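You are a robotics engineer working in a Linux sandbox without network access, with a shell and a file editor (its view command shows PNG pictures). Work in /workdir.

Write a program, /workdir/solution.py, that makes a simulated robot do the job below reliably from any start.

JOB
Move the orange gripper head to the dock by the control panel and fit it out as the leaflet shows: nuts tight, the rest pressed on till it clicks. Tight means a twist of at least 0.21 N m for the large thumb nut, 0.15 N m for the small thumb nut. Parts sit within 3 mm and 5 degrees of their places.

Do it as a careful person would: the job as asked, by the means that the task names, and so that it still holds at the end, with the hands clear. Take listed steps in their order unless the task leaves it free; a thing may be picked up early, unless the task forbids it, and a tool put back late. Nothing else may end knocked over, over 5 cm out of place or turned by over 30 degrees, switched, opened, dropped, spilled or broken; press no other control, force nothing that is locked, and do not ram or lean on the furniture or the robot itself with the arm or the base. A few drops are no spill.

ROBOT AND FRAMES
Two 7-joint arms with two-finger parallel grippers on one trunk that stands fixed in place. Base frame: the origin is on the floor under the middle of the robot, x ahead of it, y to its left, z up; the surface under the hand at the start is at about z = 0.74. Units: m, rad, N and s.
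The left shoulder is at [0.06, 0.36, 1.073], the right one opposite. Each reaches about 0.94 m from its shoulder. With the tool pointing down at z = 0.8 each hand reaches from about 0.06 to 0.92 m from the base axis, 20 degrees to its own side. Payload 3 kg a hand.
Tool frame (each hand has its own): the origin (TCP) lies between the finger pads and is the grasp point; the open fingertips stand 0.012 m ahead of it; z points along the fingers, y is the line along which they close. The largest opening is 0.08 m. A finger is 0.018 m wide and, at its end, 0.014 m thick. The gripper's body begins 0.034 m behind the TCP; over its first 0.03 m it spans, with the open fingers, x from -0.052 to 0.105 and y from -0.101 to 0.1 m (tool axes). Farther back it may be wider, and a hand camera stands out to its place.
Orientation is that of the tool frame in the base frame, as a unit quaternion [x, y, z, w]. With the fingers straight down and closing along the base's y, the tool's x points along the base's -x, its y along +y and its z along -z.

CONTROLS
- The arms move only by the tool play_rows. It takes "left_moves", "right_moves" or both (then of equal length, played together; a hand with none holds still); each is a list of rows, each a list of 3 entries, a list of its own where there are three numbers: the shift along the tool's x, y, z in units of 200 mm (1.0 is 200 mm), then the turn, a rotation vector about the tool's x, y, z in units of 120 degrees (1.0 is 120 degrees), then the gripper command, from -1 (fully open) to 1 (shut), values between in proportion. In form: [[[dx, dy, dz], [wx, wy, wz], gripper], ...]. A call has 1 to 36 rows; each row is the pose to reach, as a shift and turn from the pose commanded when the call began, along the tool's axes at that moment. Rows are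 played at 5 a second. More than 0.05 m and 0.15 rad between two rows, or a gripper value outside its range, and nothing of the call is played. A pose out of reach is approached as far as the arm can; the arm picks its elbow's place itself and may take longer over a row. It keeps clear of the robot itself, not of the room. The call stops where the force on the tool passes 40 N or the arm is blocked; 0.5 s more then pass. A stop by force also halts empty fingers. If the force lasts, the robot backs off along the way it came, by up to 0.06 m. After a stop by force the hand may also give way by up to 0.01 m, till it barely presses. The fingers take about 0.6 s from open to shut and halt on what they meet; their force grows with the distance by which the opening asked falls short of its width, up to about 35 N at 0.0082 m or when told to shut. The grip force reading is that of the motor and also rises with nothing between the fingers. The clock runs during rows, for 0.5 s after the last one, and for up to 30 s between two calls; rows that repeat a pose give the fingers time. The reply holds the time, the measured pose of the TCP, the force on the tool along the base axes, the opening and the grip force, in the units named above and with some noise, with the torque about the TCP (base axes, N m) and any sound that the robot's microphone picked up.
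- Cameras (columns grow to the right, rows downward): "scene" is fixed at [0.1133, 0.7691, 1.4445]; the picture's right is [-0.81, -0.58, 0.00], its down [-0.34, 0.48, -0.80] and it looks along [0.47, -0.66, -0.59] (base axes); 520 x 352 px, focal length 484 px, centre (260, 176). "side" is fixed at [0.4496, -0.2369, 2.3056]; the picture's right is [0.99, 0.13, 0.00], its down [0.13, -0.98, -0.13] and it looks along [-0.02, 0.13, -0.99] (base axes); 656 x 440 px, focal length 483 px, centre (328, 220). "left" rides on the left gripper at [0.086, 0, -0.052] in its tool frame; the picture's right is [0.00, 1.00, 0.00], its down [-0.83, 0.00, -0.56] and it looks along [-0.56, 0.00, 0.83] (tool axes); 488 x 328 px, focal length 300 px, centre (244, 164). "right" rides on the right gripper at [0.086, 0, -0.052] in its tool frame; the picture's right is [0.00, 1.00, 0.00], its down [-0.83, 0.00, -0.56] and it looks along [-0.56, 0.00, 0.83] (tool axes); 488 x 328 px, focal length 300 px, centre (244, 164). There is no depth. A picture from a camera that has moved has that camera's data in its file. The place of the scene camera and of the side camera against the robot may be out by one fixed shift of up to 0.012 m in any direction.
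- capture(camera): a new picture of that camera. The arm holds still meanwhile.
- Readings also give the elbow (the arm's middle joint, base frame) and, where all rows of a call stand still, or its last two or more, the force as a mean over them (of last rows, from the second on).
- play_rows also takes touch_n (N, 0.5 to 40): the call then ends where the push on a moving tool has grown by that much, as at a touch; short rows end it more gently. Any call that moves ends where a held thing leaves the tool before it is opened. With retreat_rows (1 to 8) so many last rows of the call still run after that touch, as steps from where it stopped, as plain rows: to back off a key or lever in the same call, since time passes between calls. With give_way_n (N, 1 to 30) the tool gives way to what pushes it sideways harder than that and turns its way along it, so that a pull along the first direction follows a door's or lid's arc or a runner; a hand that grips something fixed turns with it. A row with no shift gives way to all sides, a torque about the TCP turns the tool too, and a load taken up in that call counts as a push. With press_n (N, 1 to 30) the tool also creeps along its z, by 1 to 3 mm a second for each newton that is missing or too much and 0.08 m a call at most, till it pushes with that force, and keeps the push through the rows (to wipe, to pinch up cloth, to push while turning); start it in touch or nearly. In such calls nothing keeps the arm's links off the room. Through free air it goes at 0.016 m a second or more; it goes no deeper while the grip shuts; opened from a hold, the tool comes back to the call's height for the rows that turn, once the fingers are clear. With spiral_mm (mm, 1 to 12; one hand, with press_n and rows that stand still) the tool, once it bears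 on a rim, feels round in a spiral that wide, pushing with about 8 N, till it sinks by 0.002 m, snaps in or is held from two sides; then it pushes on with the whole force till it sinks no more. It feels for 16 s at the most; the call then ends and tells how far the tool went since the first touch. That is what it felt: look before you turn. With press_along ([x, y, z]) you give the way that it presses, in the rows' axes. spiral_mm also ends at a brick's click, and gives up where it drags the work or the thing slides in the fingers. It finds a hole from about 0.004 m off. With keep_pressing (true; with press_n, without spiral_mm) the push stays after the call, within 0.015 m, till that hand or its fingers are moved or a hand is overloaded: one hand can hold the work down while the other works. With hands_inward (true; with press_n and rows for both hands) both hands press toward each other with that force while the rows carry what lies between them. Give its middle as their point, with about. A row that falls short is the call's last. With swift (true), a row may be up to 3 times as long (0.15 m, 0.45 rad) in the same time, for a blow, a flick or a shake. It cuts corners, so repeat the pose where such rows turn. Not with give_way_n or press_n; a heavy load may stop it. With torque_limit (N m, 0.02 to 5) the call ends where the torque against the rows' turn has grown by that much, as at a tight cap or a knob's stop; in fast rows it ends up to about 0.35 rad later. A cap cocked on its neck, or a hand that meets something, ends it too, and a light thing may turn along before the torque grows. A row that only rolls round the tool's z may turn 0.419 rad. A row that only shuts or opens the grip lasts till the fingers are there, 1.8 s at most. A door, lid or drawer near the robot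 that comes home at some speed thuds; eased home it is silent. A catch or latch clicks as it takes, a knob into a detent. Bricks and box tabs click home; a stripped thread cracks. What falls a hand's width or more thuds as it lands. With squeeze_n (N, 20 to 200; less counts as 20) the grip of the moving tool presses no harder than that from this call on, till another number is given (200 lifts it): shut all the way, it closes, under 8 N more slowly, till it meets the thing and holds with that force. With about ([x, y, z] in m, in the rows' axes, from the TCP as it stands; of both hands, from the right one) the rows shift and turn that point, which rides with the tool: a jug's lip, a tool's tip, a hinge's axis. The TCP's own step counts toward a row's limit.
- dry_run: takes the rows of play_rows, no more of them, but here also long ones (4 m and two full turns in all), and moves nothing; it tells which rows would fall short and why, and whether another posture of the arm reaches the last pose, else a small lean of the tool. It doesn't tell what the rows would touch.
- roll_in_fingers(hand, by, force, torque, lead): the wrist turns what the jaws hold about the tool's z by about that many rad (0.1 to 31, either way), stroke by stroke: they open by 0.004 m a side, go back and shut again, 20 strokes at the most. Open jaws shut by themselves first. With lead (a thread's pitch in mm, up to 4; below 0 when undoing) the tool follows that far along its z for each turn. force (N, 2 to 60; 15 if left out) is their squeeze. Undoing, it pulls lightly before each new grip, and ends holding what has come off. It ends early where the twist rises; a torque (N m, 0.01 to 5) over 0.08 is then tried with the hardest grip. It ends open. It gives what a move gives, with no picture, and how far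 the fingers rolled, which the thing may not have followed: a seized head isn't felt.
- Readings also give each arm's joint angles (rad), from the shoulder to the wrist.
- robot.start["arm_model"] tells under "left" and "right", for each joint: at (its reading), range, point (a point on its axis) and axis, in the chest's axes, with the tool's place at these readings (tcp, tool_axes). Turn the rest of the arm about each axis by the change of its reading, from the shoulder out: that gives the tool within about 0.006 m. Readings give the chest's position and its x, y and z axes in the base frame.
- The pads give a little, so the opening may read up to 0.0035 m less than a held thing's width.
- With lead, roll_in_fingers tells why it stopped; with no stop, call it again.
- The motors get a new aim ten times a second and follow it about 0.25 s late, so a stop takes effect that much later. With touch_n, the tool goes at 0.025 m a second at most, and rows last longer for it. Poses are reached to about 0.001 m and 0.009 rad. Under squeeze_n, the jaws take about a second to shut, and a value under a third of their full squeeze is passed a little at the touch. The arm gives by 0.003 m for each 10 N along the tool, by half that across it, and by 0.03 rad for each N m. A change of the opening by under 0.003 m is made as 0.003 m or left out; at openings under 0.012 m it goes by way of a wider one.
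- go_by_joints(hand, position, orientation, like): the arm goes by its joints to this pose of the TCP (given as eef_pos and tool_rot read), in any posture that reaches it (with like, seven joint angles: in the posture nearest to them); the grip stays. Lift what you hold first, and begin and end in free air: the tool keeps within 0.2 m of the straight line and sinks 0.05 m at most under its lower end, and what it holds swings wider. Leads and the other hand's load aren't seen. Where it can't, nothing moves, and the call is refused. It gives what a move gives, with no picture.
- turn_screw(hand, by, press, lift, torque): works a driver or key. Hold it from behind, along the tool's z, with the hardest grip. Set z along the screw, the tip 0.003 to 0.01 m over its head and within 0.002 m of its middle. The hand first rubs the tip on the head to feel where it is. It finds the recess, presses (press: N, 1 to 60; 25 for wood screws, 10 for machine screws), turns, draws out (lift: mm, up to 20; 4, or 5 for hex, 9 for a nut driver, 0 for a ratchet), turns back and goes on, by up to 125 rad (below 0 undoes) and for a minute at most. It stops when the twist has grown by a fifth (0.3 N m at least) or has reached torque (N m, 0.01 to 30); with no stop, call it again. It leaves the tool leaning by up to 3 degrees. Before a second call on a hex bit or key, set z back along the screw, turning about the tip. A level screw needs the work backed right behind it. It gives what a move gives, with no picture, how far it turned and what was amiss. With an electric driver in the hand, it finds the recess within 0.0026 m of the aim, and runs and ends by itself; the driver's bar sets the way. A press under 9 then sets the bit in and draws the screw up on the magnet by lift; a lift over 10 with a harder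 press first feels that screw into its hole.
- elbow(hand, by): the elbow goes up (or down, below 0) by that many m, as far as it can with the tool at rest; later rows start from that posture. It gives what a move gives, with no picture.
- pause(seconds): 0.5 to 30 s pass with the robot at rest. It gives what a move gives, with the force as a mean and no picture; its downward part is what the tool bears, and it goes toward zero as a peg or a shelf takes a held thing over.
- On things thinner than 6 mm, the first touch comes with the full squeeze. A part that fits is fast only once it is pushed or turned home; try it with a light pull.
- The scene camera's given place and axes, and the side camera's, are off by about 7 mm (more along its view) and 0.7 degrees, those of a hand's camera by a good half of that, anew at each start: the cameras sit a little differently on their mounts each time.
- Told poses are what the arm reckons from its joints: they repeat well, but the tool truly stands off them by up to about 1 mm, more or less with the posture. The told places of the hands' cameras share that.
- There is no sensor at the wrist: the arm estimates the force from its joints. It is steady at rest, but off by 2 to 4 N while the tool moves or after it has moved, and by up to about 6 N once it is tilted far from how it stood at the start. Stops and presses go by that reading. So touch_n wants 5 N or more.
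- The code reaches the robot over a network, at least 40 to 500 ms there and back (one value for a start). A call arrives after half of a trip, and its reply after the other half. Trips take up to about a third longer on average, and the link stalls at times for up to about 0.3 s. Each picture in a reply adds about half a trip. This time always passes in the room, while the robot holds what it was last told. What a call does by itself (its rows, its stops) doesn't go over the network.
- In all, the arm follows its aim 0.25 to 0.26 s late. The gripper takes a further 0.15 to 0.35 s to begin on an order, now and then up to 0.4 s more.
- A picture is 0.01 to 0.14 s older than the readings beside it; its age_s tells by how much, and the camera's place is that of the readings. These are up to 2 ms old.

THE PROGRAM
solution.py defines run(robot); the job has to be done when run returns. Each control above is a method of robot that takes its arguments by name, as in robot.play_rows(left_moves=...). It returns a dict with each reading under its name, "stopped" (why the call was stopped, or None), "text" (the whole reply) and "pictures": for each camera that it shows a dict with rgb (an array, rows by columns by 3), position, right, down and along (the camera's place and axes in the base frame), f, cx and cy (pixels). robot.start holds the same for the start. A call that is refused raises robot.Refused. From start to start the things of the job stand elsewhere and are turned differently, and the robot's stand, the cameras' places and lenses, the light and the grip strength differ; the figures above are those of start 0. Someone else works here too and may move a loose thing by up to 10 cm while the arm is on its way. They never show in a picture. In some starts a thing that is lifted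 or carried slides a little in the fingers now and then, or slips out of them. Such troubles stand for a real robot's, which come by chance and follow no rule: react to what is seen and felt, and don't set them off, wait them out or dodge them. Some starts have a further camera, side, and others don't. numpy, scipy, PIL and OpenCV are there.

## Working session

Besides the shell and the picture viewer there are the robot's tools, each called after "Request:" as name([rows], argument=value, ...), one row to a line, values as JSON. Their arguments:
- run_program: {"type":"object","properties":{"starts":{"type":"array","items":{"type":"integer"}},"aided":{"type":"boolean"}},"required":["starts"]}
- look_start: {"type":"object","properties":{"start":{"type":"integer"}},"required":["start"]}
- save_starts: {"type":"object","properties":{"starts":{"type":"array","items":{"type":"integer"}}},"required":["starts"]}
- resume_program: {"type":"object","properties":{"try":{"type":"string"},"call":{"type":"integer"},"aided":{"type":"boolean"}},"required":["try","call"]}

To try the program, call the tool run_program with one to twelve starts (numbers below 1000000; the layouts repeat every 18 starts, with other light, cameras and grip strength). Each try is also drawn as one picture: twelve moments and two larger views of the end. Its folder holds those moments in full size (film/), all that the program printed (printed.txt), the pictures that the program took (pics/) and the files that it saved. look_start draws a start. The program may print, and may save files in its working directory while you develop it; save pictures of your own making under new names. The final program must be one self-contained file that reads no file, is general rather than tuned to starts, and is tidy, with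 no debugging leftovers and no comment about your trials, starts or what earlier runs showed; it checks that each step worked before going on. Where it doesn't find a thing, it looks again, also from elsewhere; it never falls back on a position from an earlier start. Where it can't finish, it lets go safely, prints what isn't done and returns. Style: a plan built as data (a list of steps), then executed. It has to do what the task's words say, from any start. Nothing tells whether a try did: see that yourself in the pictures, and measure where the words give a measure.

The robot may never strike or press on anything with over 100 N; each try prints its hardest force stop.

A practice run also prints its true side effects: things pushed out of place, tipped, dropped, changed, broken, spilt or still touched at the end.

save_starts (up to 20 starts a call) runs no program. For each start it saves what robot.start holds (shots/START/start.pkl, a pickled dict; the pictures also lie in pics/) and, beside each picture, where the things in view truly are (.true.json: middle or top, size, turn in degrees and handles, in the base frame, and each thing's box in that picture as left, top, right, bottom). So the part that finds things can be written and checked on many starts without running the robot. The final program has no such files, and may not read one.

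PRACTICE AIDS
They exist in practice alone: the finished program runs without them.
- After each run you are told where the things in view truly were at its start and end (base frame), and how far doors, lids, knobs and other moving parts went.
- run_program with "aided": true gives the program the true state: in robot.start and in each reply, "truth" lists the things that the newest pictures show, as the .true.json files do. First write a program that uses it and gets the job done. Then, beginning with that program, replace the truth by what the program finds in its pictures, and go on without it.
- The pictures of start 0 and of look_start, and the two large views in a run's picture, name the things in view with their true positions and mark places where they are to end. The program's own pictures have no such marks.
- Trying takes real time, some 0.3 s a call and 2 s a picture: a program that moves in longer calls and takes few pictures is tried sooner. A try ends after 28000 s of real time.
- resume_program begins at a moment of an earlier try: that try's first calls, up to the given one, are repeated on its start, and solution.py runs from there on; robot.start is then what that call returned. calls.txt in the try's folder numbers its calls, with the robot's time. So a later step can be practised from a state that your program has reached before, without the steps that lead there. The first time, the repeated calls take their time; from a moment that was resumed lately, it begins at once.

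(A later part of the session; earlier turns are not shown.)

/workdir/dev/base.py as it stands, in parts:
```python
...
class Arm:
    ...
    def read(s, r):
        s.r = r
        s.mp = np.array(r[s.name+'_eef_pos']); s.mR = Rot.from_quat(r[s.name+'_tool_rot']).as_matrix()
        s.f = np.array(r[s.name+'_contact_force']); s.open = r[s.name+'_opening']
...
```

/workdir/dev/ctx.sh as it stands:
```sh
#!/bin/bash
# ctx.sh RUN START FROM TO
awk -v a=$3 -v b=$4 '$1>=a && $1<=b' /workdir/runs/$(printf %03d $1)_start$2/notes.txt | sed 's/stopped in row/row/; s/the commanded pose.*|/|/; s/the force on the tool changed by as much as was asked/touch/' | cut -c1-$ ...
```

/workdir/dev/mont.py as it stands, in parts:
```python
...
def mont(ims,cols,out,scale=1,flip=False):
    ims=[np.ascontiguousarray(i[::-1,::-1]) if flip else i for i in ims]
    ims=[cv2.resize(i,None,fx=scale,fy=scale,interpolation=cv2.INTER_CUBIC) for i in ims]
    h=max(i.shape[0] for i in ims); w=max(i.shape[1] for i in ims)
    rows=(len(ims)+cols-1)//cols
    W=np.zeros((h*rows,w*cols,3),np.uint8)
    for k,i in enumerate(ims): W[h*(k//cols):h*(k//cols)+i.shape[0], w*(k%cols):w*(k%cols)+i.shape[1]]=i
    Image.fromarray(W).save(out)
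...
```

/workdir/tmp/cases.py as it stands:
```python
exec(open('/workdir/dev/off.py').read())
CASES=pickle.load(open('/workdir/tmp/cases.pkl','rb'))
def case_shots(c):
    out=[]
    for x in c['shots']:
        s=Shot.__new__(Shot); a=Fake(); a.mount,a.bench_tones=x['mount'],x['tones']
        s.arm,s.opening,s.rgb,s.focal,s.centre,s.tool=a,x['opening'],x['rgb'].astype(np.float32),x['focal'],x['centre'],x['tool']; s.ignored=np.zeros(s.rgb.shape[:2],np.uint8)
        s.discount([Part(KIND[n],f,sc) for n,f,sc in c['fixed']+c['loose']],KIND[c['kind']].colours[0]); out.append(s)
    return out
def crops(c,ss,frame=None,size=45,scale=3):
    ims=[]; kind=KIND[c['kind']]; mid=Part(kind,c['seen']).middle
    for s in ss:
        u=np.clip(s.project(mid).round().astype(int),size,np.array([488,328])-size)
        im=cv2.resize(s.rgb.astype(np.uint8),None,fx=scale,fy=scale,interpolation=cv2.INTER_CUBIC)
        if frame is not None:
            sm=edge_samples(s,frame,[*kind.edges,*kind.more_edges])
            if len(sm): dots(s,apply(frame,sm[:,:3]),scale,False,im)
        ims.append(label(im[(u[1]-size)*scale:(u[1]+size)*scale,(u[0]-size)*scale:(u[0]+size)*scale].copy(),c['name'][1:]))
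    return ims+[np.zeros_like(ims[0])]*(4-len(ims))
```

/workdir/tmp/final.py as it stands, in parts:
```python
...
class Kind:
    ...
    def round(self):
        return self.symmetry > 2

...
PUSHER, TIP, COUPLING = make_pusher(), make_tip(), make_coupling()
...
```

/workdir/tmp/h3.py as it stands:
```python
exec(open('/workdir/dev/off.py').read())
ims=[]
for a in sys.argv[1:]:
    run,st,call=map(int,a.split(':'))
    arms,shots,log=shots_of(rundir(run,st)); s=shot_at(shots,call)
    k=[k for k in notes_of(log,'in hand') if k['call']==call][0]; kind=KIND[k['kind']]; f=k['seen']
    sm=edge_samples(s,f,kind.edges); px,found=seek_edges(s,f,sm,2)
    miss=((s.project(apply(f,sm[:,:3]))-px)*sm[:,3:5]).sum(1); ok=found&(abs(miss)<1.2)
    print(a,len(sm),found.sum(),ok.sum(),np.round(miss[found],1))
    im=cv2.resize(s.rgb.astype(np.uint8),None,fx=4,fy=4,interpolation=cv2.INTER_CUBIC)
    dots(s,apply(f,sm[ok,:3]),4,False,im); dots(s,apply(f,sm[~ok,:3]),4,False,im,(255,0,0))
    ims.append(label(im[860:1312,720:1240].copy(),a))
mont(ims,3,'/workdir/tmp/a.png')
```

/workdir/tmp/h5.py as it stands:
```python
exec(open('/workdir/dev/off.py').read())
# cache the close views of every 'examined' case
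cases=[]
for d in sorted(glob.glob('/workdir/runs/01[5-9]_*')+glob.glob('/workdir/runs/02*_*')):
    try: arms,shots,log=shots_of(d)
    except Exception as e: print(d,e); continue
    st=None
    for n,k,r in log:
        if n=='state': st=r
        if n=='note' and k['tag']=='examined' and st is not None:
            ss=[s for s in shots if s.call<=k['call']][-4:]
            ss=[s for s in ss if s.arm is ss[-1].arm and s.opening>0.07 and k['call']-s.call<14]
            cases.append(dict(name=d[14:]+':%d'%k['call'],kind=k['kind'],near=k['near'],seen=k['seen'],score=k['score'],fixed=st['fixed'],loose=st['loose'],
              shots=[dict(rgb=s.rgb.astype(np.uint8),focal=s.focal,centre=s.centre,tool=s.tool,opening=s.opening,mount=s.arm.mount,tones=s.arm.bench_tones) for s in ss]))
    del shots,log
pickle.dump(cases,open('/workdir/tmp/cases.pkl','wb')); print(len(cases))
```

```bash
cd /workdir; grep -n "40 N\|passed\|force on the tool passe" runs/023_start305/notes.txt runs/023_start311/notes.txt | cut -c1-220; grep -v "changed by as much\|twist\|sink\|felt" runs/023_start305/notes.txt | grep "^    " | cut -c1-200 | head; grep -v "changed by as much\|twist\|sink\|felt" runs/023_start311/notes.txt | grep "^    " | cut -c1-200 | head;  python3 tmp/h3.py 23:302:428 23:302:445 23:302:465; W=200 dev/ctx.sh 23 302 420 490 | grep "in hand\|trouble\|move\|relay"
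```

```text
runs/023_start305/notes.txt:156:    641 play_rows: stopped in row 1 (right hand): the force on the tool passed its limit at 40 N (the readings are from after the | 
runs/023_start311/notes.txt:186:    668 play_rows: stopped in row 9 (right hand): the force on the tool passed its limit at 40 N (the readings are from after the | snap
    91 play_rows: stopped in row 2 (right hand): it sank and bears again, or is held from two sides; the commanded pose is now t | 
    223 play_rows: stopped in row 2 (right hand): it sank and bears again, or is held from two sides; the commanded pose is now t | 
    352 play_rows: stopped in row 2 (right hand): it sank and bears again, or is held from two sides; the commanded pose is now t | 
    582 play_rows: stopped in row 2 (left hand): it sank and bears again, or is held from two sides; the commanded pose is now th | snap
    604 play_rows: stopped in row 2 (right hand): it sank and bears again, or is held from two sides; the commanded pose is now t | snap
    627 play_rows: stopped in row 2 (right hand): it sank and bears again, or is held from two sides; the commanded pose is now t | snap
    641 play_rows: stopped in row 1 (right hand): the force on the tool passed its limit at 40 N (the readings are from after the | 
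    649 play_rows: stopped in row 2 (right hand): it sank and bears again, or is held from two sides; the commanded pose is now t | snap
    671 play_rows: stopped in row 2 (right hand): it sank and bears again, or is held from two sides; the commanded pose is now t | snap
    690 play_rows: stopped in row 2 (right hand): it sank and bears again, or is held from two sides; the commanded pose is now t | 
    87 play_rows: stopped in row 2 (left hand): it sank and bears again, or is held from two sides; the commanded pose is now th | 
    481 play_rows: stopped in row 2 (left hand): it sank and bears again, or is held from two sides; the commanded pose is now th | 
    569 play_rows: stopped in row 2 (left hand): it sank and bears again, or is held from two sides; the commanded pose is now th | snap
    588 play_rows: stopped in row 2 (left hand): it sank and bears again, or is held from two sides; the commanded pose is now th | snap
    607 play_rows: stopped in row 2 (right hand): it sank and bears again, or is held from two sides; the commanded pose is now t | snap
    629 play_rows: stopped in row 2 (right hand): it sank and bears again, or is held from two sides; the commanded pose is now t | snap
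    648 play_rows: stopped in row 2 (right hand): it sank and bears again, or is held from two sides; the commanded pose is now t | snap
    668 play_rows: stopped in row 9 (right hand): the force on the tool passed its limit at 40 N (the readings are from after the | snap
    689 play_rows: stopped in row 2 (right hand): it sank and bears again, or is held from two sides; the commanded pose is now t | snap
23:302:428 35 9 5 [-1.1  0.6  0.5 -0.2  1.6  0.  -2.1 -2.  -1.4]
23:302:445 23 14 10 [ 0.1 -0.5 -0.5  0.1 -0.5 -0.1 -0.2 -1.1 -1.2 -1.3 -1.  -1.8 -1.4 -1.9]
23:302:465 36 7 6 [ 1.8  0.2 -0.1 -0.2 -0.2 -0.1 -0.4]
428 t=932 in hand: kind=small thumb nut change=[-0.0002, 0.0001, -0.0034] share=0.111 held=[-0.1 -0.0 18.4 y60.1 t0.4] seen=[579.8 100.7 851.3 y30.2 t0.2]
428 t=932 trouble: what=the small thumb nut does not sit in the fingers as it should
431 t=936 in hand: kind=small thumb nut change=[0.0003, 0.0006, -0.0002] share=1.000 held=[-0.1 -0.0 18.4 y60.1 t0.4] seen=[450.6 190.3 784.9 y45.1 t0.3]
435 t=942 move: kind=small thumb nut arm=right cost=0.310 at=[449.0 189.9 740.0 y-0.0 t0.0] to=[580.1 99.5 835.1 y90.3 t0.0]
445 t=957 in hand: kind=small thumb nut change=[0.0004, 0.0004, 0.0003] share=0.391 held=[0.2 -0.0 19.2 y90.0 t0.4] seen=[580.7 99.5 855.9 y0.5 t0.2]
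445 t=957 trouble: what=the small thumb nut does not sit in the fingers as it should
448 t=961 in hand: kind=small thumb nut change=[0.0003, 0.0008, 0.0002] share=0.917 held=[0.2 -0.0 19.2 y90.0 t0.4] seen=[450.8 191.4 785.0 y14.8 t0.1]
452 t=967 move: kind=small thumb nut arm=right cost=0.310 at=[449.8 190.4 740.0 y-0.0 t0.0] to=[580.1 99.5 835.1 y90.3 t0.0]
465 t=984 in hand: kind=small thumb nut change=[-0.0002, 0.0, -0.0083] share=0.167 held=[0.1 -0.0 18.3 y90.0 t0.2] seen=[579.8 100.6 848.1 y0.6 t0.5]
465 t=984 trouble: what=the small thumb nut does not sit in the fingers as it should
468 t=988 in hand: kind=small thumb nut change=[0.0002, 0.0002, 0.0004] share=0.765 held=[0.1 -0.0 18.3 y90.0 t0.2] seen=[450.3 190.3 785.2 y15.0 t0.2]
472 t=994 move: kind=small thumb nut arm=right cost=0.311 at=[450.7 190.1 740.0 y-0.0 t0.0] to=[580.1 99.5 835.1 y90.3 t0.0]
483 t=1009 in hand: kind=small thumb nut change=[0.0004, 0.0005, -0.0] share=0.619 held=[0.3 -0.0 18.5 y90.2 t0.3] seen=[580.2 100.1 856.2 y-0.0 t0.2]
```

View /workdir/tmp/a.png

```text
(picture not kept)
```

```bash
cd /workdir; W=175 dev/ctx.sh 23 308 630 1780 | grep "examined\|again\|trouble\|move:\|relay\|left the\|seated" | sed 's/kind=black finger tip/tip/; s/examined:/ex/; s/near=\[[^]]*\] //' | head -150
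```

```text
    640 play_rows: row 5 (right hand): the held thing left the tool; | 
640 t=1467 trouble: what=the hand was stopped on its way
650 t=1483 ex tip seen=[663.0 -84.5 773.1 y-55.4 t0.5] up=-1.000 score=0.807
650 t=1483 move: tip arm=left cost=0.780 at=[627.5 -75.4 740.0 y0.0 t0.0] to=[659.0 111.5 835.4 y-90.7 t0.0]
    664 play_rows: row 7 (left hand): the held thing left the tool; | 
664 t=1511 trouble: what=the hand was stopped on its way
678 t=1536 ex tip seen=[626.1 -75.4 773.4 y-54.1 t0.2] up=-1.000 score=0.782
678 t=1536 move: tip arm=right cost=1.836 at=[765.4 -70.2 740.0 y-0.0 t0.0] to=[599.0 112.2 835.4 y-90.7 t0.0]
    696 play_rows: row 2 (right hand): it sank and bears again, or is held from two sides; | snap
700 t=1578 seated: tip was=[600.9 114.2 835.9 y-90.9 t0.0] seen=[599.7 113.7 835.9 y-90.9 t0.1] share=0.898
700 t=1578 move: tip arm=right cost=2.927 at=[809.6 -180.1 740.0 y-0.0 t0.0] to=[598.7 168.4 835.5 y89.3 t0.0]
    718 play_rows: row 2 (right hand): it sank and bears again, or is held from two sides; | snap
722 t=1620 seated: tip was=[599.8 168.5 835.7 y89.1 t0.0] seen=[598.8 167.2 836.2 y89.1 t0.1] share=1.000
722 t=1620 relay: tip arm=right cost=22.099 at=[663.0 -84.5 773.1 y-55.4 t0.5] to=[512.9 -113.4 752.1 y80.0 t82.6]
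749 t=1705 ex tip seen=[495.7 -148.4 749.3 y80.4 t89.8] up=-0.004 score=0.918
749 t=1705 relay: tip arm=right cost=8.606 at=[495.7 -148.4 749.3 y80.4 t89.8] to=[491.7 -30.0 741.8 y180.0 t5.7]
756 t=1743 trouble: what=the black finger tip is not between the fingers
765 t=1773 ex tip seen=[464.6 -229.1 749.8 y71.1 t89.2] up=0.013 score=0.910
777 t=1803 again: tip seen=[474.9 -196.8 748.0 y-106.9 t86.3] up=0.065 score=0.933
777 t=1803 relay: tip arm=left cost=22.595 at=[626.1 -75.4 773.4 y-54.1 t0.2] to=[506.6 -50.0 755.7 y-0.0 t76.9]
809 t=1902 ex tip seen=[473.3 -51.9 749.0 y-0.2 t89.6] up=-0.007 score=0.935
809 t=1902 relay: tip arm=left cost=8.119 at=[473.3 -51.9 749.0 y-0.2 t89.6] to=[470.8 28.5 742.4 y-60.0 t5.7]
837 t=1984 ex tip seen=[471.2 30.1 740.0 y-11.2 t0.0] up=1.000 score=0.918
837 t=1984 move: tip arm=left cost=0.615 at=[471.2 30.1 740.0 y-11.2 t0.0] to=[659.0 111.5 835.4 y-90.7 t0.0]
    848 play_rows: row 6 (left hand): the held thing left the tool; | 
848 t=2012 trouble: what=the hand was stopped on its way
857 t=2037 ex tip seen=[472.0 30.7 740.0 y-4.2 t0.0] up=1.000 score=0.812
857 t=2037 move: tip arm=left cost=0.602 at=[472.0 30.7 740.0 y-4.2 t0.0] to=[659.0 111.5 835.4 y-90.7 t0.0]
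    877 play_rows: row 2 (left hand): it sank and bears again, or is held from two sides; | snap
881 t=2089 seated: tip was=[659.0 112.3 835.3 y-90.3 t0.0] seen=[659.6 112.3 835.2 y-90.3 t0.1] share=0.984
881 t=2089 relay: tip arm=left cost=1.988 at=[474.9 -196.8 748.0 y-106.9 t86.3] to=[489.1 -73.1 749.0 y-86.9 t86.3]
910 t=2158 ex tip seen=[466.3 -119.9 749.6 y49.6 t89.5] up=-0.009 score=0.882
910 t=2158 relay: tip arm=left cost=8.044 at=[466.3 -119.9 749.6 y49.6 t89.5] to=[470.8 -11.5 742.4 y-60.0 t5.7]
940 t=2240 ex tip seen=[472.2 -11.4 773.4 y-98.5 t1.3] up=-1.000 score=0.872
940 t=2240 relay: tip arm=right cost=21.985 at=[472.2 -11.4 773.4 y-98.5 t1.3] to=[492.9 -93.4 752.1 y80.0 t82.6]
967 t=2312 ex tip seen=[486.4 -127.1 749.6 y79.5 t88.9] up=-0.020 score=0.929
967 t=2312 relay: tip arm=left cost=8.675 at=[486.4 -127.1 749.6 y79.5 t88.9] to=[470.8 -11.5 742.4 y-60.0 t5.7]
    978 play_rows: row 32 (left hand): the held thing left the tool; | thud
978 t=2347 trouble: what=the hand was stopped on its way
993 t=2385 ex tip seen=[476.4 -14.0 749.1 y-49.7 t88.7] up=-0.022 score=0.947
993 t=2385 relay: tip arm=right cost=8.110 at=[476.4 -14.0 749.1 y-49.7 t88.7] to=[491.3 -128.9 742.4 y40.0 t5.7]
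1020 t=2447 ex tip seen=[491.5 -130.2 773.5 y43.2 t0.2] up=-1.000 score=0.867
1020 t=2447 relay: tip arm=right cost=21.778 at=[491.5 -130.2 773.5 y43.2 t0.2] to=[502.8 -40.8 753.6 y140.0 t79.7]
1045 t=2521 ex tip seen=[475.6 -26.4 749.4 y-40.3 t89.5] up=0.008 score=0.859
1045 t=2521 relay: tip arm=right cost=7.635 at=[475.6 -26.4 749.4 y-40.3 t89.5] to=[490.7 -149.5 741.9 y40.0 t2.9]
1067 t=2579 ex tip seen=[489.3 -151.1 773.7 y-10.2 t0.4] up=-1.000 score=0.886
1067 t=2579 relay: tip arm=right cost=21.345 at=[489.3 -151.1 773.7 y-10.2 t0.4] to=[498.4 -64.6 752.1 y120.0 t82.6]
1094 t=2652 ex tip seen=[476.4 -42.3 749.5 y-59.8 t89.6] up=0.007 score=0.896
1094 t=2652 relay: tip arm=left cost=7.897 at=[476.4 -42.3 749.5 y-59.8 t89.6] to=[470.4 29.3 741.9 y-60.0 t2.9]
1107 t=2687 trouble: what=there is no room to put the black finger tip down
    1109 play_rows: row 23 (left hand): the held thing left the tool; | thud
1109 t=2710 trouble: what=the hand was stopped on its way
1122 t=2741 ex tip seen=None up=None score=None
1139 t=2771 ex tip seen=[682.2 -100.3 748.7 y-169.2 t89.7] up=0.005 score=0.902
1139 t=2771 relay: tip arm=left cost=9.462 at=[682.2 -100.3 748.7 y-169.2 t89.7] to=[491.7 -50.0 742.4 y-0.0 t5.7]
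1171 t=2844 ex tip seen=[493.0 -51.9 773.3 y-39.6 t0.2] up=-1.000 score=0.888
1171 t=2844 relay: tip arm=right cost=21.868 at=[493.0 -51.9 773.3 y-39.6 t0.2] to=[502.8 -160.8 753.6 y140.0 t79.7]
1198 t=2921 ex tip seen=[505.0 -162.5 749.4 y140.4 t89.5] up=0.010 score=0.862
1198 t=2921 relay: tip arm=right cost=15.844 at=[505.0 -162.5 749.4 y140.4 t89.5] to=[477.0 -60.9 749.0 y40.0 t88.3]
1222 t=2971 ex tip seen=[500.5 -42.5 749.1 y-139.9 t89.0] up=0.017 score=0.871
1222 t=2971 relay: tip arm=left cost=15.847 at=[500.5 -42.5 749.1 y-139.9 t89.0] to=[477.0 -159.1 749.0 y-40.0 t88.3]
1254 t=3045 ex tip seen=[471.8 -164.9 749.0 y-40.2 t88.9] up=0.020 score=0.921
1254 t=3045 relay: tip arm=right cost=7.554 at=[471.8 -164.9 749.0 y-40.2 t88.9] to=[530.8 -70.0 741.9 y-0.0 t2.9]
1280 t=3095 ex tip seen=[529.0 -70.6 773.6 y11.2 t0.3] up=-1.000 score=0.914
1280 t=3095 relay: tip arm=right cost=22.051 at=[529.0 -70.6 773.6 y11.2 t0.3] to=[498.4 -155.4 752.1 y60.0 t82.6]
1305 t=3162 ex tip seen=[488.8 -190.1 749.9 y60.8 t89.0] up=-0.018 score=0.917
1305 t=3162 relay: tip arm=left cost=8.051 at=[488.8 -190.1 749.9 y60.8 t89.0] to=[491.7 -50.0 742.4 y-0.0 t5.7]
1337 t=3238 ex tip seen=[490.4 -51.4 773.2 y7.9 t0.3] up=-1.000 score=0.884
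1337 t=3238 relay: tip arm=right cost=21.931 at=[490.4 -51.4 773.2 y7.9 t0.3] to=[502.8 -160.8 753.6 y140.0 t79.7]
1363 t=3312 ex tip seen=[473.9 -147.4 749.1 y-39.0 t89.2] up=0.013 score=0.911
1363 t=3312 relay: tip arm=right cost=7.571 at=[473.9 -147.4 749.1 y-39.0 t89.2] to=[490.8 -50.0 741.9 y-0.0 t2.9]
1387 t=3362 ex tip seen=[489.9 -51.5 773.4 y-32.4 t0.1] up=-1.000 score=0.841
1387 t=3362 relay: tip arm=right cost=21.811 at=[489.9 -51.5 773.4 y-32.4 t0.1] to=[502.8 -160.8 753.6 y140.0 t79.7]
1415 t=3436 ex tip seen=[479.4 -141.8 748.7 y-40.1 t88.6] up=0.024 score=0.934
1415 t=3436 relay: tip arm=right cost=6.202 at=[479.4 -141.8 748.7 y-40.1 t88.6] to=[490.8 -50.0 740.4 y-0.0 t2.9]
1441 t=3489 ex tip seen=[489.2 -51.9 773.8 y34.9 t0.3] up=-1.000 score=0.826
1441 t=3489 relay: tip arm=right cost=21.814 at=[489.2 -51.9 773.8 y34.9 t0.3] to=[502.8 -160.8 753.6 y140.0 t79.7]
1465 t=3562 ex tip seen=[478.8 -141.5 749.5 y-40.3 t89.3] up=0.011 score=0.899
1465 t=3562 relay: tip arm=right cost=7.574 at=[478.8 -141.5 749.5 y-40.3 t89.3] to=[490.8 -50.0 741.9 y-0.0 t2.9]
1492 t=3616 ex tip seen=[489.1 -52.2 773.6 y18.5 t0.2] up=-1.000 score=0.851
1492 t=3616 relay: tip arm=right cost=21.806 at=[489.1 -52.2 773.6 y18.5 t0.2] to=[502.8 -160.8 753.6 y140.0 t79.7]
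1519 t=3691 ex tip seen=[474.6 -146.2 749.1 y-40.9 t89.2] up=0.014 score=0.929
1519 t=3691 relay: tip arm=right cost=7.568 at=[474.6 -146.2 749.1 y-40.9 t89.2] to=[490.8 -50.0 741.9 y-0.0 t2.9]
1542 t=3742 ex tip seen=[489.2 -50.9 773.4 y-86.2 t0.5] up=-1.000 score=0.823
1542 t=3742 relay: tip arm=right cost=21.821 at=[489.2 -50.9 773.4 y-86.2 t0.5] to=[502.8 -160.8 753.6 y140.0 t79.7]
1559 t=3790 trouble: what=the black finger tip cannot be brought to its seat
1568 t=3814 ex tip seen=[480.9 -139.8 748.8 y-40.7 t88.9] up=0.020 score=0.937
1568 t=3814 relay: tip arm=right cost=7.548 at=[480.9 -139.8 748.8 y-40.7 t88.9] to=[490.8 -30.3 741.9 y-20.0 t2.9]
1594 t=3869 ex tip seen=[489.6 -32.9 773.5 y7.6 t0.3] up=-1.000 score=0.854
1594 t=3869 relay: tip arm=right cost=22.030 at=[489.6 -32.9 773.5 y7.6 t0.3] to=[502.9 -119.2 752.1 y40.0 t82.6]
1621 t=3939 ex tip seen=[475.9 -141.7 749.2 y40.0 t89.3] up=-0.012 score=0.925
1621 t=3939 relay: tip arm=left cost=8.052 at=[475.9 -141.7 749.2 y40.0 t89.3] to=[490.3 -31.7 742.4 y-80.0 t5.7]
1650 t=4012 ex tip seen=[491.0 -31.9 773.2 y-11.7 t0.3] up=-1.000 score=0.915
1650 t=4012 relay: tip arm=right cost=22.024 at=[491.0 -31.9 773.2 y-11.7 t0.3] to=[502.9 -119.2 752.1 y40.0 t82.6]
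1674 t=4078 ex tip seen=[475.3 -142.8 749.6 y40.0 t89.3] up=-0.012 score=0.895
1674 t=4078 relay: tip arm=left cost=8.051 at=[475.3 -142.8 749.6 y40.0 t89.3] to=[490.3 -31.7 742.4 y-80.0 t5.7]
1706 t=4153 ex tip seen=[491.1 -33.0 740.0 y137.6 t0.0] up=1.000 score=0.881
1706 t=4153 move: tip arm=left cost=0.629 at=[491.1 -33.0 740.0 y137.6 t0.0] to=[658.7 167.7 835.5 y89.3 t0.0]
    1725 play_rows: row 2 (left hand): it sank and bears again, or is held from two sides; | snap
1729 t=4205 seated: tip was=[659.1 166.7 835.6 y89.1 t0.0] seen=[659.5 166.4 835.8 y89.1 t0.2] share=0.984
1729 t=4205 move: kind=blue air coupling arm=right cost=1.445 at=[521.9 -304.2 740.0 y0.0 t0.0] to=[628.0 47.6 790.2 y89.4 t0.0]
    1745 play_rows: row 2 (right hand): it sank and bears again, or is held from two sides; | snap
1749 t=4246 seated: kind=blue air coupling was=[628.1 46.3 790.3 y89.3 t0.0] seen=[628.1 45.9 790.7 y89.3 t0.0] share=0.984
1749 t=4246 move: kind=blue air coupling arm=left cost=1.953 at=[622.3 -133.7 740.0 y-0.0 t0.0] to=[629.8 233.6 790.2 y89.4 t0.0]
    1766 play_rows: row 2 (left hand): it sank and bears again, or is held from two sides; | snap
1770 t=4290 seated: kind=blue air coupling was=[629.8 233.6 790.2 y89.4 t0.0] seen=[629.8 233.3 790.3 y89.4 t0.1] share=0.969
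1776 t=4302 seated: kind=large thumb nut was=[561.2 140.2 768.2 y89.5 t0.0] seen=[561.7 139.6 768.1 y89.5 t0.0] share=0.969
1776 t=4302 seated: kind=large thumb nut was=[697.6 139.8 768.3 y89.5 t0.0] seen=[697.6 139.8 768.3 y89.5 t0.0] share=0.000
1776 t=4302 seated: kind=large thumb nut was=[697.6 139.8 768.3 y89.5 t0.0] seen=[697.2 139.5 768.3 y89.5 t0.0] share=1.000
1776 t=4302 seated: kind=gripper finger was=[628.8 94.8 821.4 y-90.7 t0.0] seen=[629.1 95.1 821.4 y-90.3 t0.0] share=0.983
1776 t=4302 seated: kind=gripper finger was=[628.9 185.0 821.5 y89.3 t0.0] seen=[629.3 184.2 821.5 y89.3 t0.0] share=0.949
1776 t=4302 seated: kind=small thumb nut was=[628.4 82.3 835.3 y89.5 t0.1] seen=[628.6 81.2 835.2 y89.5 t0.1] share=0.833
1776 t=4302 seated: kind=small thumb nut was=[629.4 197.8 835.4 y89.3 t0.1] seen=[629.7 197.7 835.4 y89.3 t0.1] share=0.900
1776 t=4302 seated: kind=yellow part pusher was=[628.7 140.0 815.3 y89.5 t0.0] seen=[629.7 139.7 815.2 y89.5 t0.0] share=0.897
1776 t=4302 seated: tip was=[600.9 114.2 835.9 y-90.9 t0.0] seen=[599.9 113.2 835.8 y-90.9 t0.0] share=0.963
1776 t=4302 seated: tip was=[599.8 168.5 835.7 y89.1 t0.0] seen=[599.6 167.9 835.5 y89.1 t0.0] share=0.968
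1776 t=4302 seated: tip was=[659.0 112.3 835.3 y-90.3 t0.0] seen=[660.0 112.4 835.3 y-90.3 t0.0] share=1.000
1776 t=4302 seated: tip was=[659.1 166.7 835.6 y89.1 t0.0] seen=[659.9 166.7 835.6 y89.1 t0.0] share=1.000
1776 t=4302 seated: kind=blue air coupling was=[628.1 46.3 790.3 y89.3 t0.0] seen=[628.2 46.1 790.3 y89.3 t0.0] share=1.000
1776 t=4302 seated: kind=blue air coupling was=[629.8 233.6 790.2 y89.4 t0.0] seen=[629.8 232.9 790.1 y89.4 t0.0] share=1.000
```

```bash
cd /workdir; python3 tmp/h5.py; cat > tmp/h12.py <<'E'
exec(open('/workdir/tmp/cases.py').read())
ims=[]
for n in sys.argv[1:]:
    c=[c for c in CASES if c['name'].endswith(n)][0]; ss=case_shots(c)
    for s in ss: s.rgb=255*(s.rgb/255)**0.5
    ims+=crops(c,ss,None,45,2)
mont(ims,8,'/workdir/tmp/a.png')
E
python3 - <<'E'
exec(open('/workdir/tmp/cases.py').read())
for c in CASES:
    if c['kind']==TIP.name and c['seen'] is not None and '308' not in c['name']: print(c['name'],round(c['seen'][2,2],2),round(c['score'],2),end=' | ')
E
python3 tmp/h12.py 308:650 308:678 308:837 308:857 308:940 308:1020 308:1280 308:1650 308:1706 209:621 308:749 308:1254
```

```text
190
017_start72:143 0.01 0.83 | 017_start72:152 0.01 0.95 | 017_start72:177 -1.0 0.94 | 017_start72:203 0.0 0.94 | 017_start72:230 1.0 0.91 | 017_start73:142 0.0 0.94 | 017_start73:156 0.03 0.91 | 017_start73:170 -0.01 0.82 | 017_start73:179 -0.0 0.92 | 017_start73:206 1.0 0.89 | 017_start76:173 0.0 0.92 | 017_start76:182 0.01 0.92 | 017_start76:207 -0.0 0.93 | 017_start76:231 1.0 0.86 | 017_start78:144 -0.0 0.82 | 017_start78:153 0.0 0.94 | 018_start83:614 1.0 0.86 | 020_start97:609 1.0 0.76 | 022_start206:626 -0.02 0.92 | 022_start206:716 -0.01 0.93 | 022_start206:749 1.0 0.93 | 022_start209:621 1.0 0.92 | 023_start309:732 0.01 0.86 | 023_start310:640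 0.0 0.93 | 023_start310:711 1.0 0.91 | 
```

View /workdir/tmp/a.png

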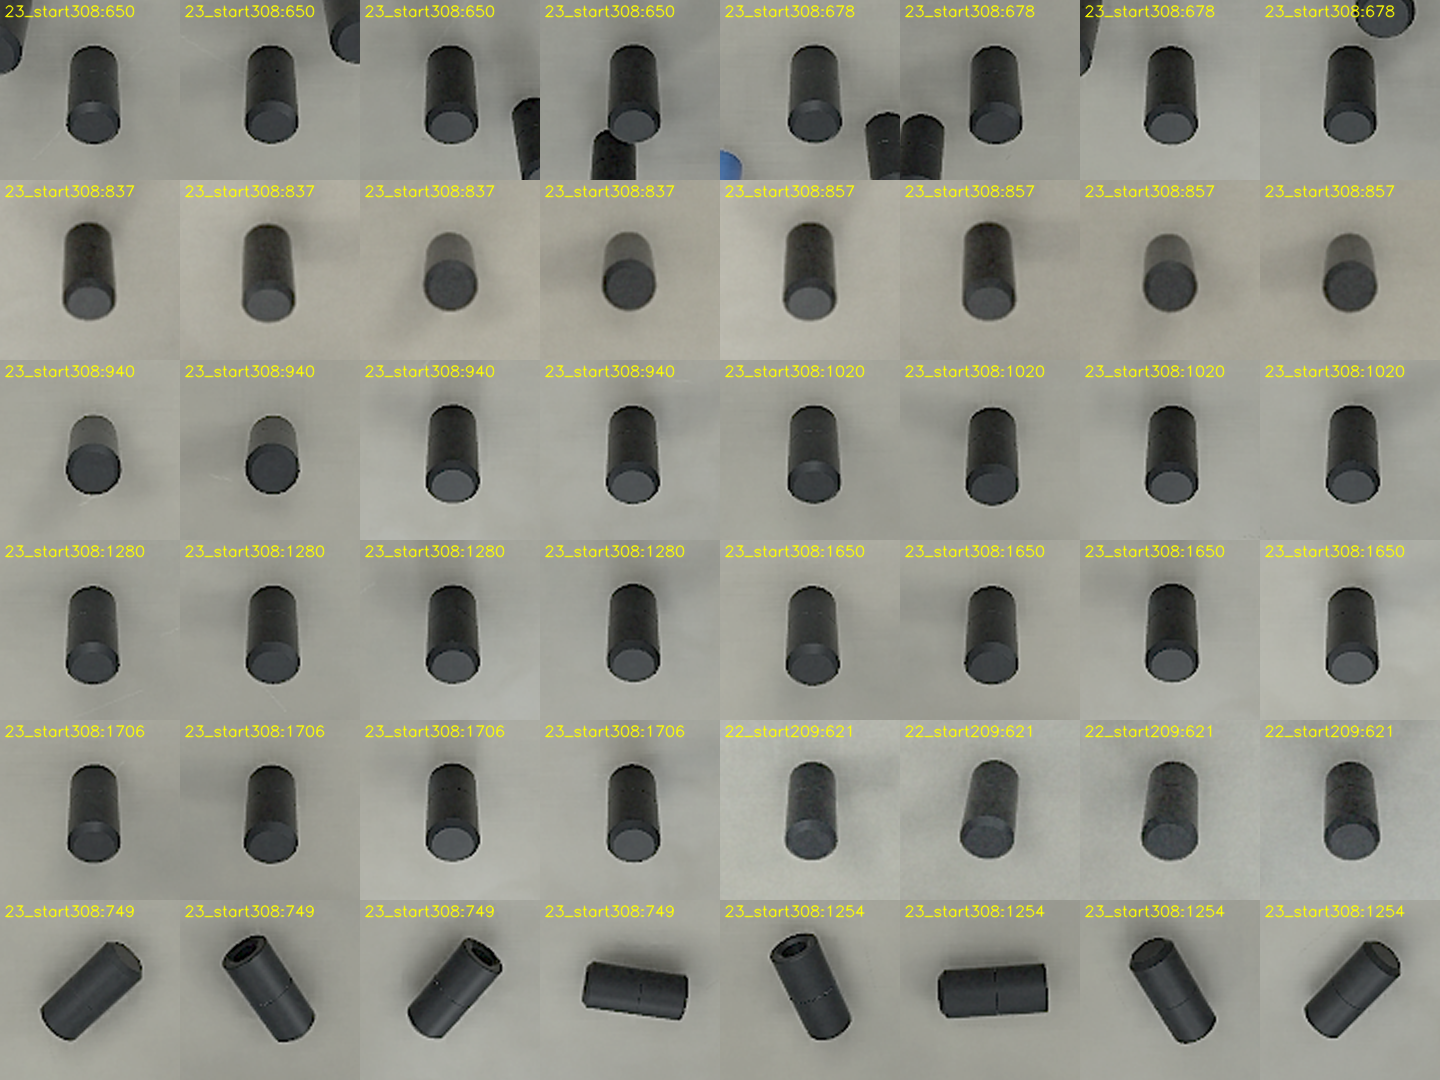

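```bash
cd /workdir && wc -l src/* && cat src/35_fallen.py
```

```text
   94 src/00_head.py
  231 src/05_shapes.py
  193 src/10_arm.py
  238 src/20_vision.py
  125 src/30_find.py
  144 src/35_fallen.py
  171 src/40_bench.py
   58 src/45_plan.py
  258 src/47_choose.py
  534 src/50_job.py
 2046 total


# ---------------------------------------------------------------- parts that may lie in any way

def lumps(shots, colour, near):
    """The middles of the things of this colour that the pictures agree on, those nearest to a point first."""
    steps = np.arange(-0.12, 0.121, 0.004)
    grid = np.stack(np.meshgrid(near[0] + steps, near[1] + steps, TABLE + np.arange(0.002, 0.11, 0.004)), -1)
    ayes, noes = 0, 0
    for shot in shots:
        pixels = shot.project(grid)
        coloured = shot.sample(cv2.dilate(shot.masks[colour], disc(2)), pixels, cv2.INTER_NEAREST) > 0
        judged = shot.shows(pixels) & (shot.sample(shot.ignored, pixels, cv2.INTER_NEAREST) == 0)
        ayes, noes = ayes + (judged & coloured), noes + (judged & ~coloured)
    labels, count = ndimage.label((ayes >= 2) & (ayes > 3 * noes))
    cells = [grid[labels == label] for label in range(1, count + 1)]
    return sorted((lump.mean(0) for lump in cells if 40 < len(lump) < 4000), key=lambda spot: length(spot - near))


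def orientations(kind):
    """Turns that cover all the ways in which a part may lie."""
    axes = [level(0, 0, 0, 2.4 * i) @ pose(rotvec=(0, math.acos(z), 0)) for i, z in enumerate(np.linspace(1, -1, 60))]
    return [axis @ yaw for axis in axes for yaw in rests(kind)[::2]]


def turn_between(a, b):
    """The angle between two parts of one kind."""
    if a.kind.round:
        return math.acos(np.clip(a.frame[:3, 2] @ b.frame[:3, 2], -1, 1))
    return length(rotvec_of(inverse(a.frame) @ b.frame))


def matched(shots, kind, frame):
    return Part(kind, frame, np.mean([likeness(shot, Part(kind, frame)) for shot in shots]))


def climbed(shots, part):
    """The part, shifted and turned step by step to where its colours match best."""
    for size in (1, 1, 1, 0.5, 0.5, 0.25):
        for change in np.diag([0.003] * 3 + [0.15] * 3) * size:
            tries = [matched(shots, part.kind, nudged(part.frame, way * change, part.kind.centre)) for way in (1, -1)]
            part = max(part, *tries, key=lambda option: option.score)
    return part


def rested(shots, part):
    """The part where its edges are, set down on the bench or the dock, with a score for all of that."""
    kind = part.kind
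    frame, share = fit_pose(shots, [*kind.edges, *kind.more_edges], part.frame, 0.003, 0.15, (5, 3, 2))
    part = matched(shots, kind, frame)
    gap = min((part.bottom - floor for floor in (TABLE, DOCK_TOP)), key=abs)
    part.score = (part.score + share) / 2 - 30 * max(min(abs(gap), 0.004), TABLE - part.bottom) - 0.06 * part.propped
    if part.standing:
        part.frame = level(*part.middle[:2], TABLE, yaw_of(frame))
    elif kind.round:
        x, y, z = frame[:3, 2]
        part.frame = level(*frame[:3, 3], math.atan2(y, x)) @ pose(rotvec=(0, math.acos(np.clip(z, -1, 1)), 0))
    return part


def polished(shots, guesses):
    """The best fit that comes of the guesses, also after turning it end for end or tipping it a little."""
    best = max((rested(shots, guess) for guess in guesses), key=lambda fit: fit.score)
    centre, flip = best.kind.centre, (math.pi, 0, 0)
    for turn in (flip, *np.eye(3) / 4, *np.eye(3) / -4, flip):
        again = rested(shots, Part(best.kind, best.frame @ pose(centre, turn) @ pose(-centre)))
        best = max(best, again, key=lambda fit: fit.score)
    return best


def distinct(guesses, angle, count):
    """The best of the guesses that are turned from one another by more than the angle."""
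    chosen = []
    for guess in sorted(guesses, key=lambda guess: -guess.score):
        if len(chosen) < count and all(turn_between(guess, other) > angle for other in chosen):
            chosen.append(guess)
    return chosen


def guesses_by_colour(shots, kind, spot):
    """The likeliest ways for a part to lie at this spot, and for it to stand there."""
    guesses = [matched(shots, kind, pose(spot) @ turn @ pose(-kind.centre)) for turn in orientations(kind)]
    upright = [guess for guess in guesses if guess.upright]
    return [climbed(shots, guess) for guess in distinct(guesses, 0.9, 6) + distinct(upright, 0.9, 1)]


def stable_rests(kind):
    """The poses in which a part can lie on a level plane, with its centre over the origin."""
    faces, centre = np.unique(ConvexHull(kind.points).equations.round(5), axis=0), np.r_[kind.centre, 1]
    frames = [pose(rotvec=Rotation.align_vectors([(0, 0, -1)], [face[:3]])[0].as_rotvec()) @ pose(-kind.centre)
              for face in faces if (faces @ (centre - (face @ centre) * np.r_[face[:3], 0])).max() < 1e-5]
    return [raised(frame, -Part(kind, frame).bottom) for frame in frames]


def wire_frame(kind):
    """Points every 3 mm along the part's flat loops, and under them on its foot."""
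    points = []
    for loop in (np.vstack([edge.points, edge.points[:1]]) for edge in kind.edges if not edge.solid):
        run = np.r_[0, np.cumsum(np.linalg.norm(np.diff(loop, axis=0), axis=1))]
        points.append(np.column_stack([np.interp(np.arange(0, run[-1], 0.003), run, c) for c in loop.T]))
    return np.vstack([*points, np.vstack(points) * (1, 1, 0)])


def guesses_by_edges(shots, kind, near):
    """The likeliest ways for an angular part to lie near a point, by the edges that the pictures agree on."""
    cell, far, margin = 0.002, 65, 25
    steps = cell * np.arange(-far - margin, far + margin + 1)
    grid = np.stack(np.meshgrid(near[1] + steps, TABLE + cell * np.arange(42), near[0] + steps), -1)[..., [2, 0, 1]]
    agreed = np.zeros(grid.shape[:3])
    for shot in shots:
        pixels = shot.project(grid)
        agreed += shot.sample(shot.edginess, pixels) * shot.shows(pixels)
    wire, size, guesses = wire_frame(kind), 2 * far + 1, []
    for rest, yaw in itertools.product(stable_rests(kind), np.radians(np.arange(0, 360, 5))):
        frame = level(0, 0, 0, yaw) @ rest
        cells = np.round(apply(frame, wire) / cell).astype(int) + (margin, margin, 0)
        scores = sum(agreed[z, y:y + size, x:x + size] for x, y, z in cells)
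        shift = cell * (np.array(np.unravel_index(scores.argmax(), scores.shape)[::-1]) - far)
        guesses.append(Part(kind, level(*near[:2] + shift, TABLE) @ frame, scores.max()))
    return distinct(guesses, 0.4, 6)


def identify(shots, kind, near):
    """The part of this kind that close pictures show near a point, however it lies, or None."""
    groups = [guesses_by_colour(shots, kind, spot) for spot in lumps(shots, kind.colours[0], near)[:3]]
    if kind.round:
        groups.append([part for shot in shots for part in find_parts(shot, []) if part.kind is kind])
    else:
        groups.append(guesses_by_edges(shots, kind, near))
    fits = [polished(shots, guesses) for guesses in groups if guesses]
    note("identify", kind=kind.name, fits=[(f.frame, f.frame[2, 2], f.score) for f in fits])  #dev
    return max((fit for fit in fits if fit.score > 0.4), key=lambda fit: fit.score, default=None)


def hints(shots, kind):
    """The places where wide pictures show something like a part of this kind, the likeliest first."""
    guesses = []
    for shot in shots:
        for blob in shot.blobs(kind.colours[0]):
            if 0.4 < np.ptp(shot.on_plane(blob, TABLE), axis=0).max() / np.ptp(kind.points, axis=0).max() < 2.2:
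                options = [placed_at(shot, kind, turn, blob.mean(0)) for turn in orientations(kind)]
                guesses.append((max(likeness(shot, part) for part in options),
                                shot.on_plane(blob.mean(0), TABLE + 0.015)))
    return [spot for score, spot in sorted(guesses, key=lambda guess: -guess[0]) if score > 0.35]
```

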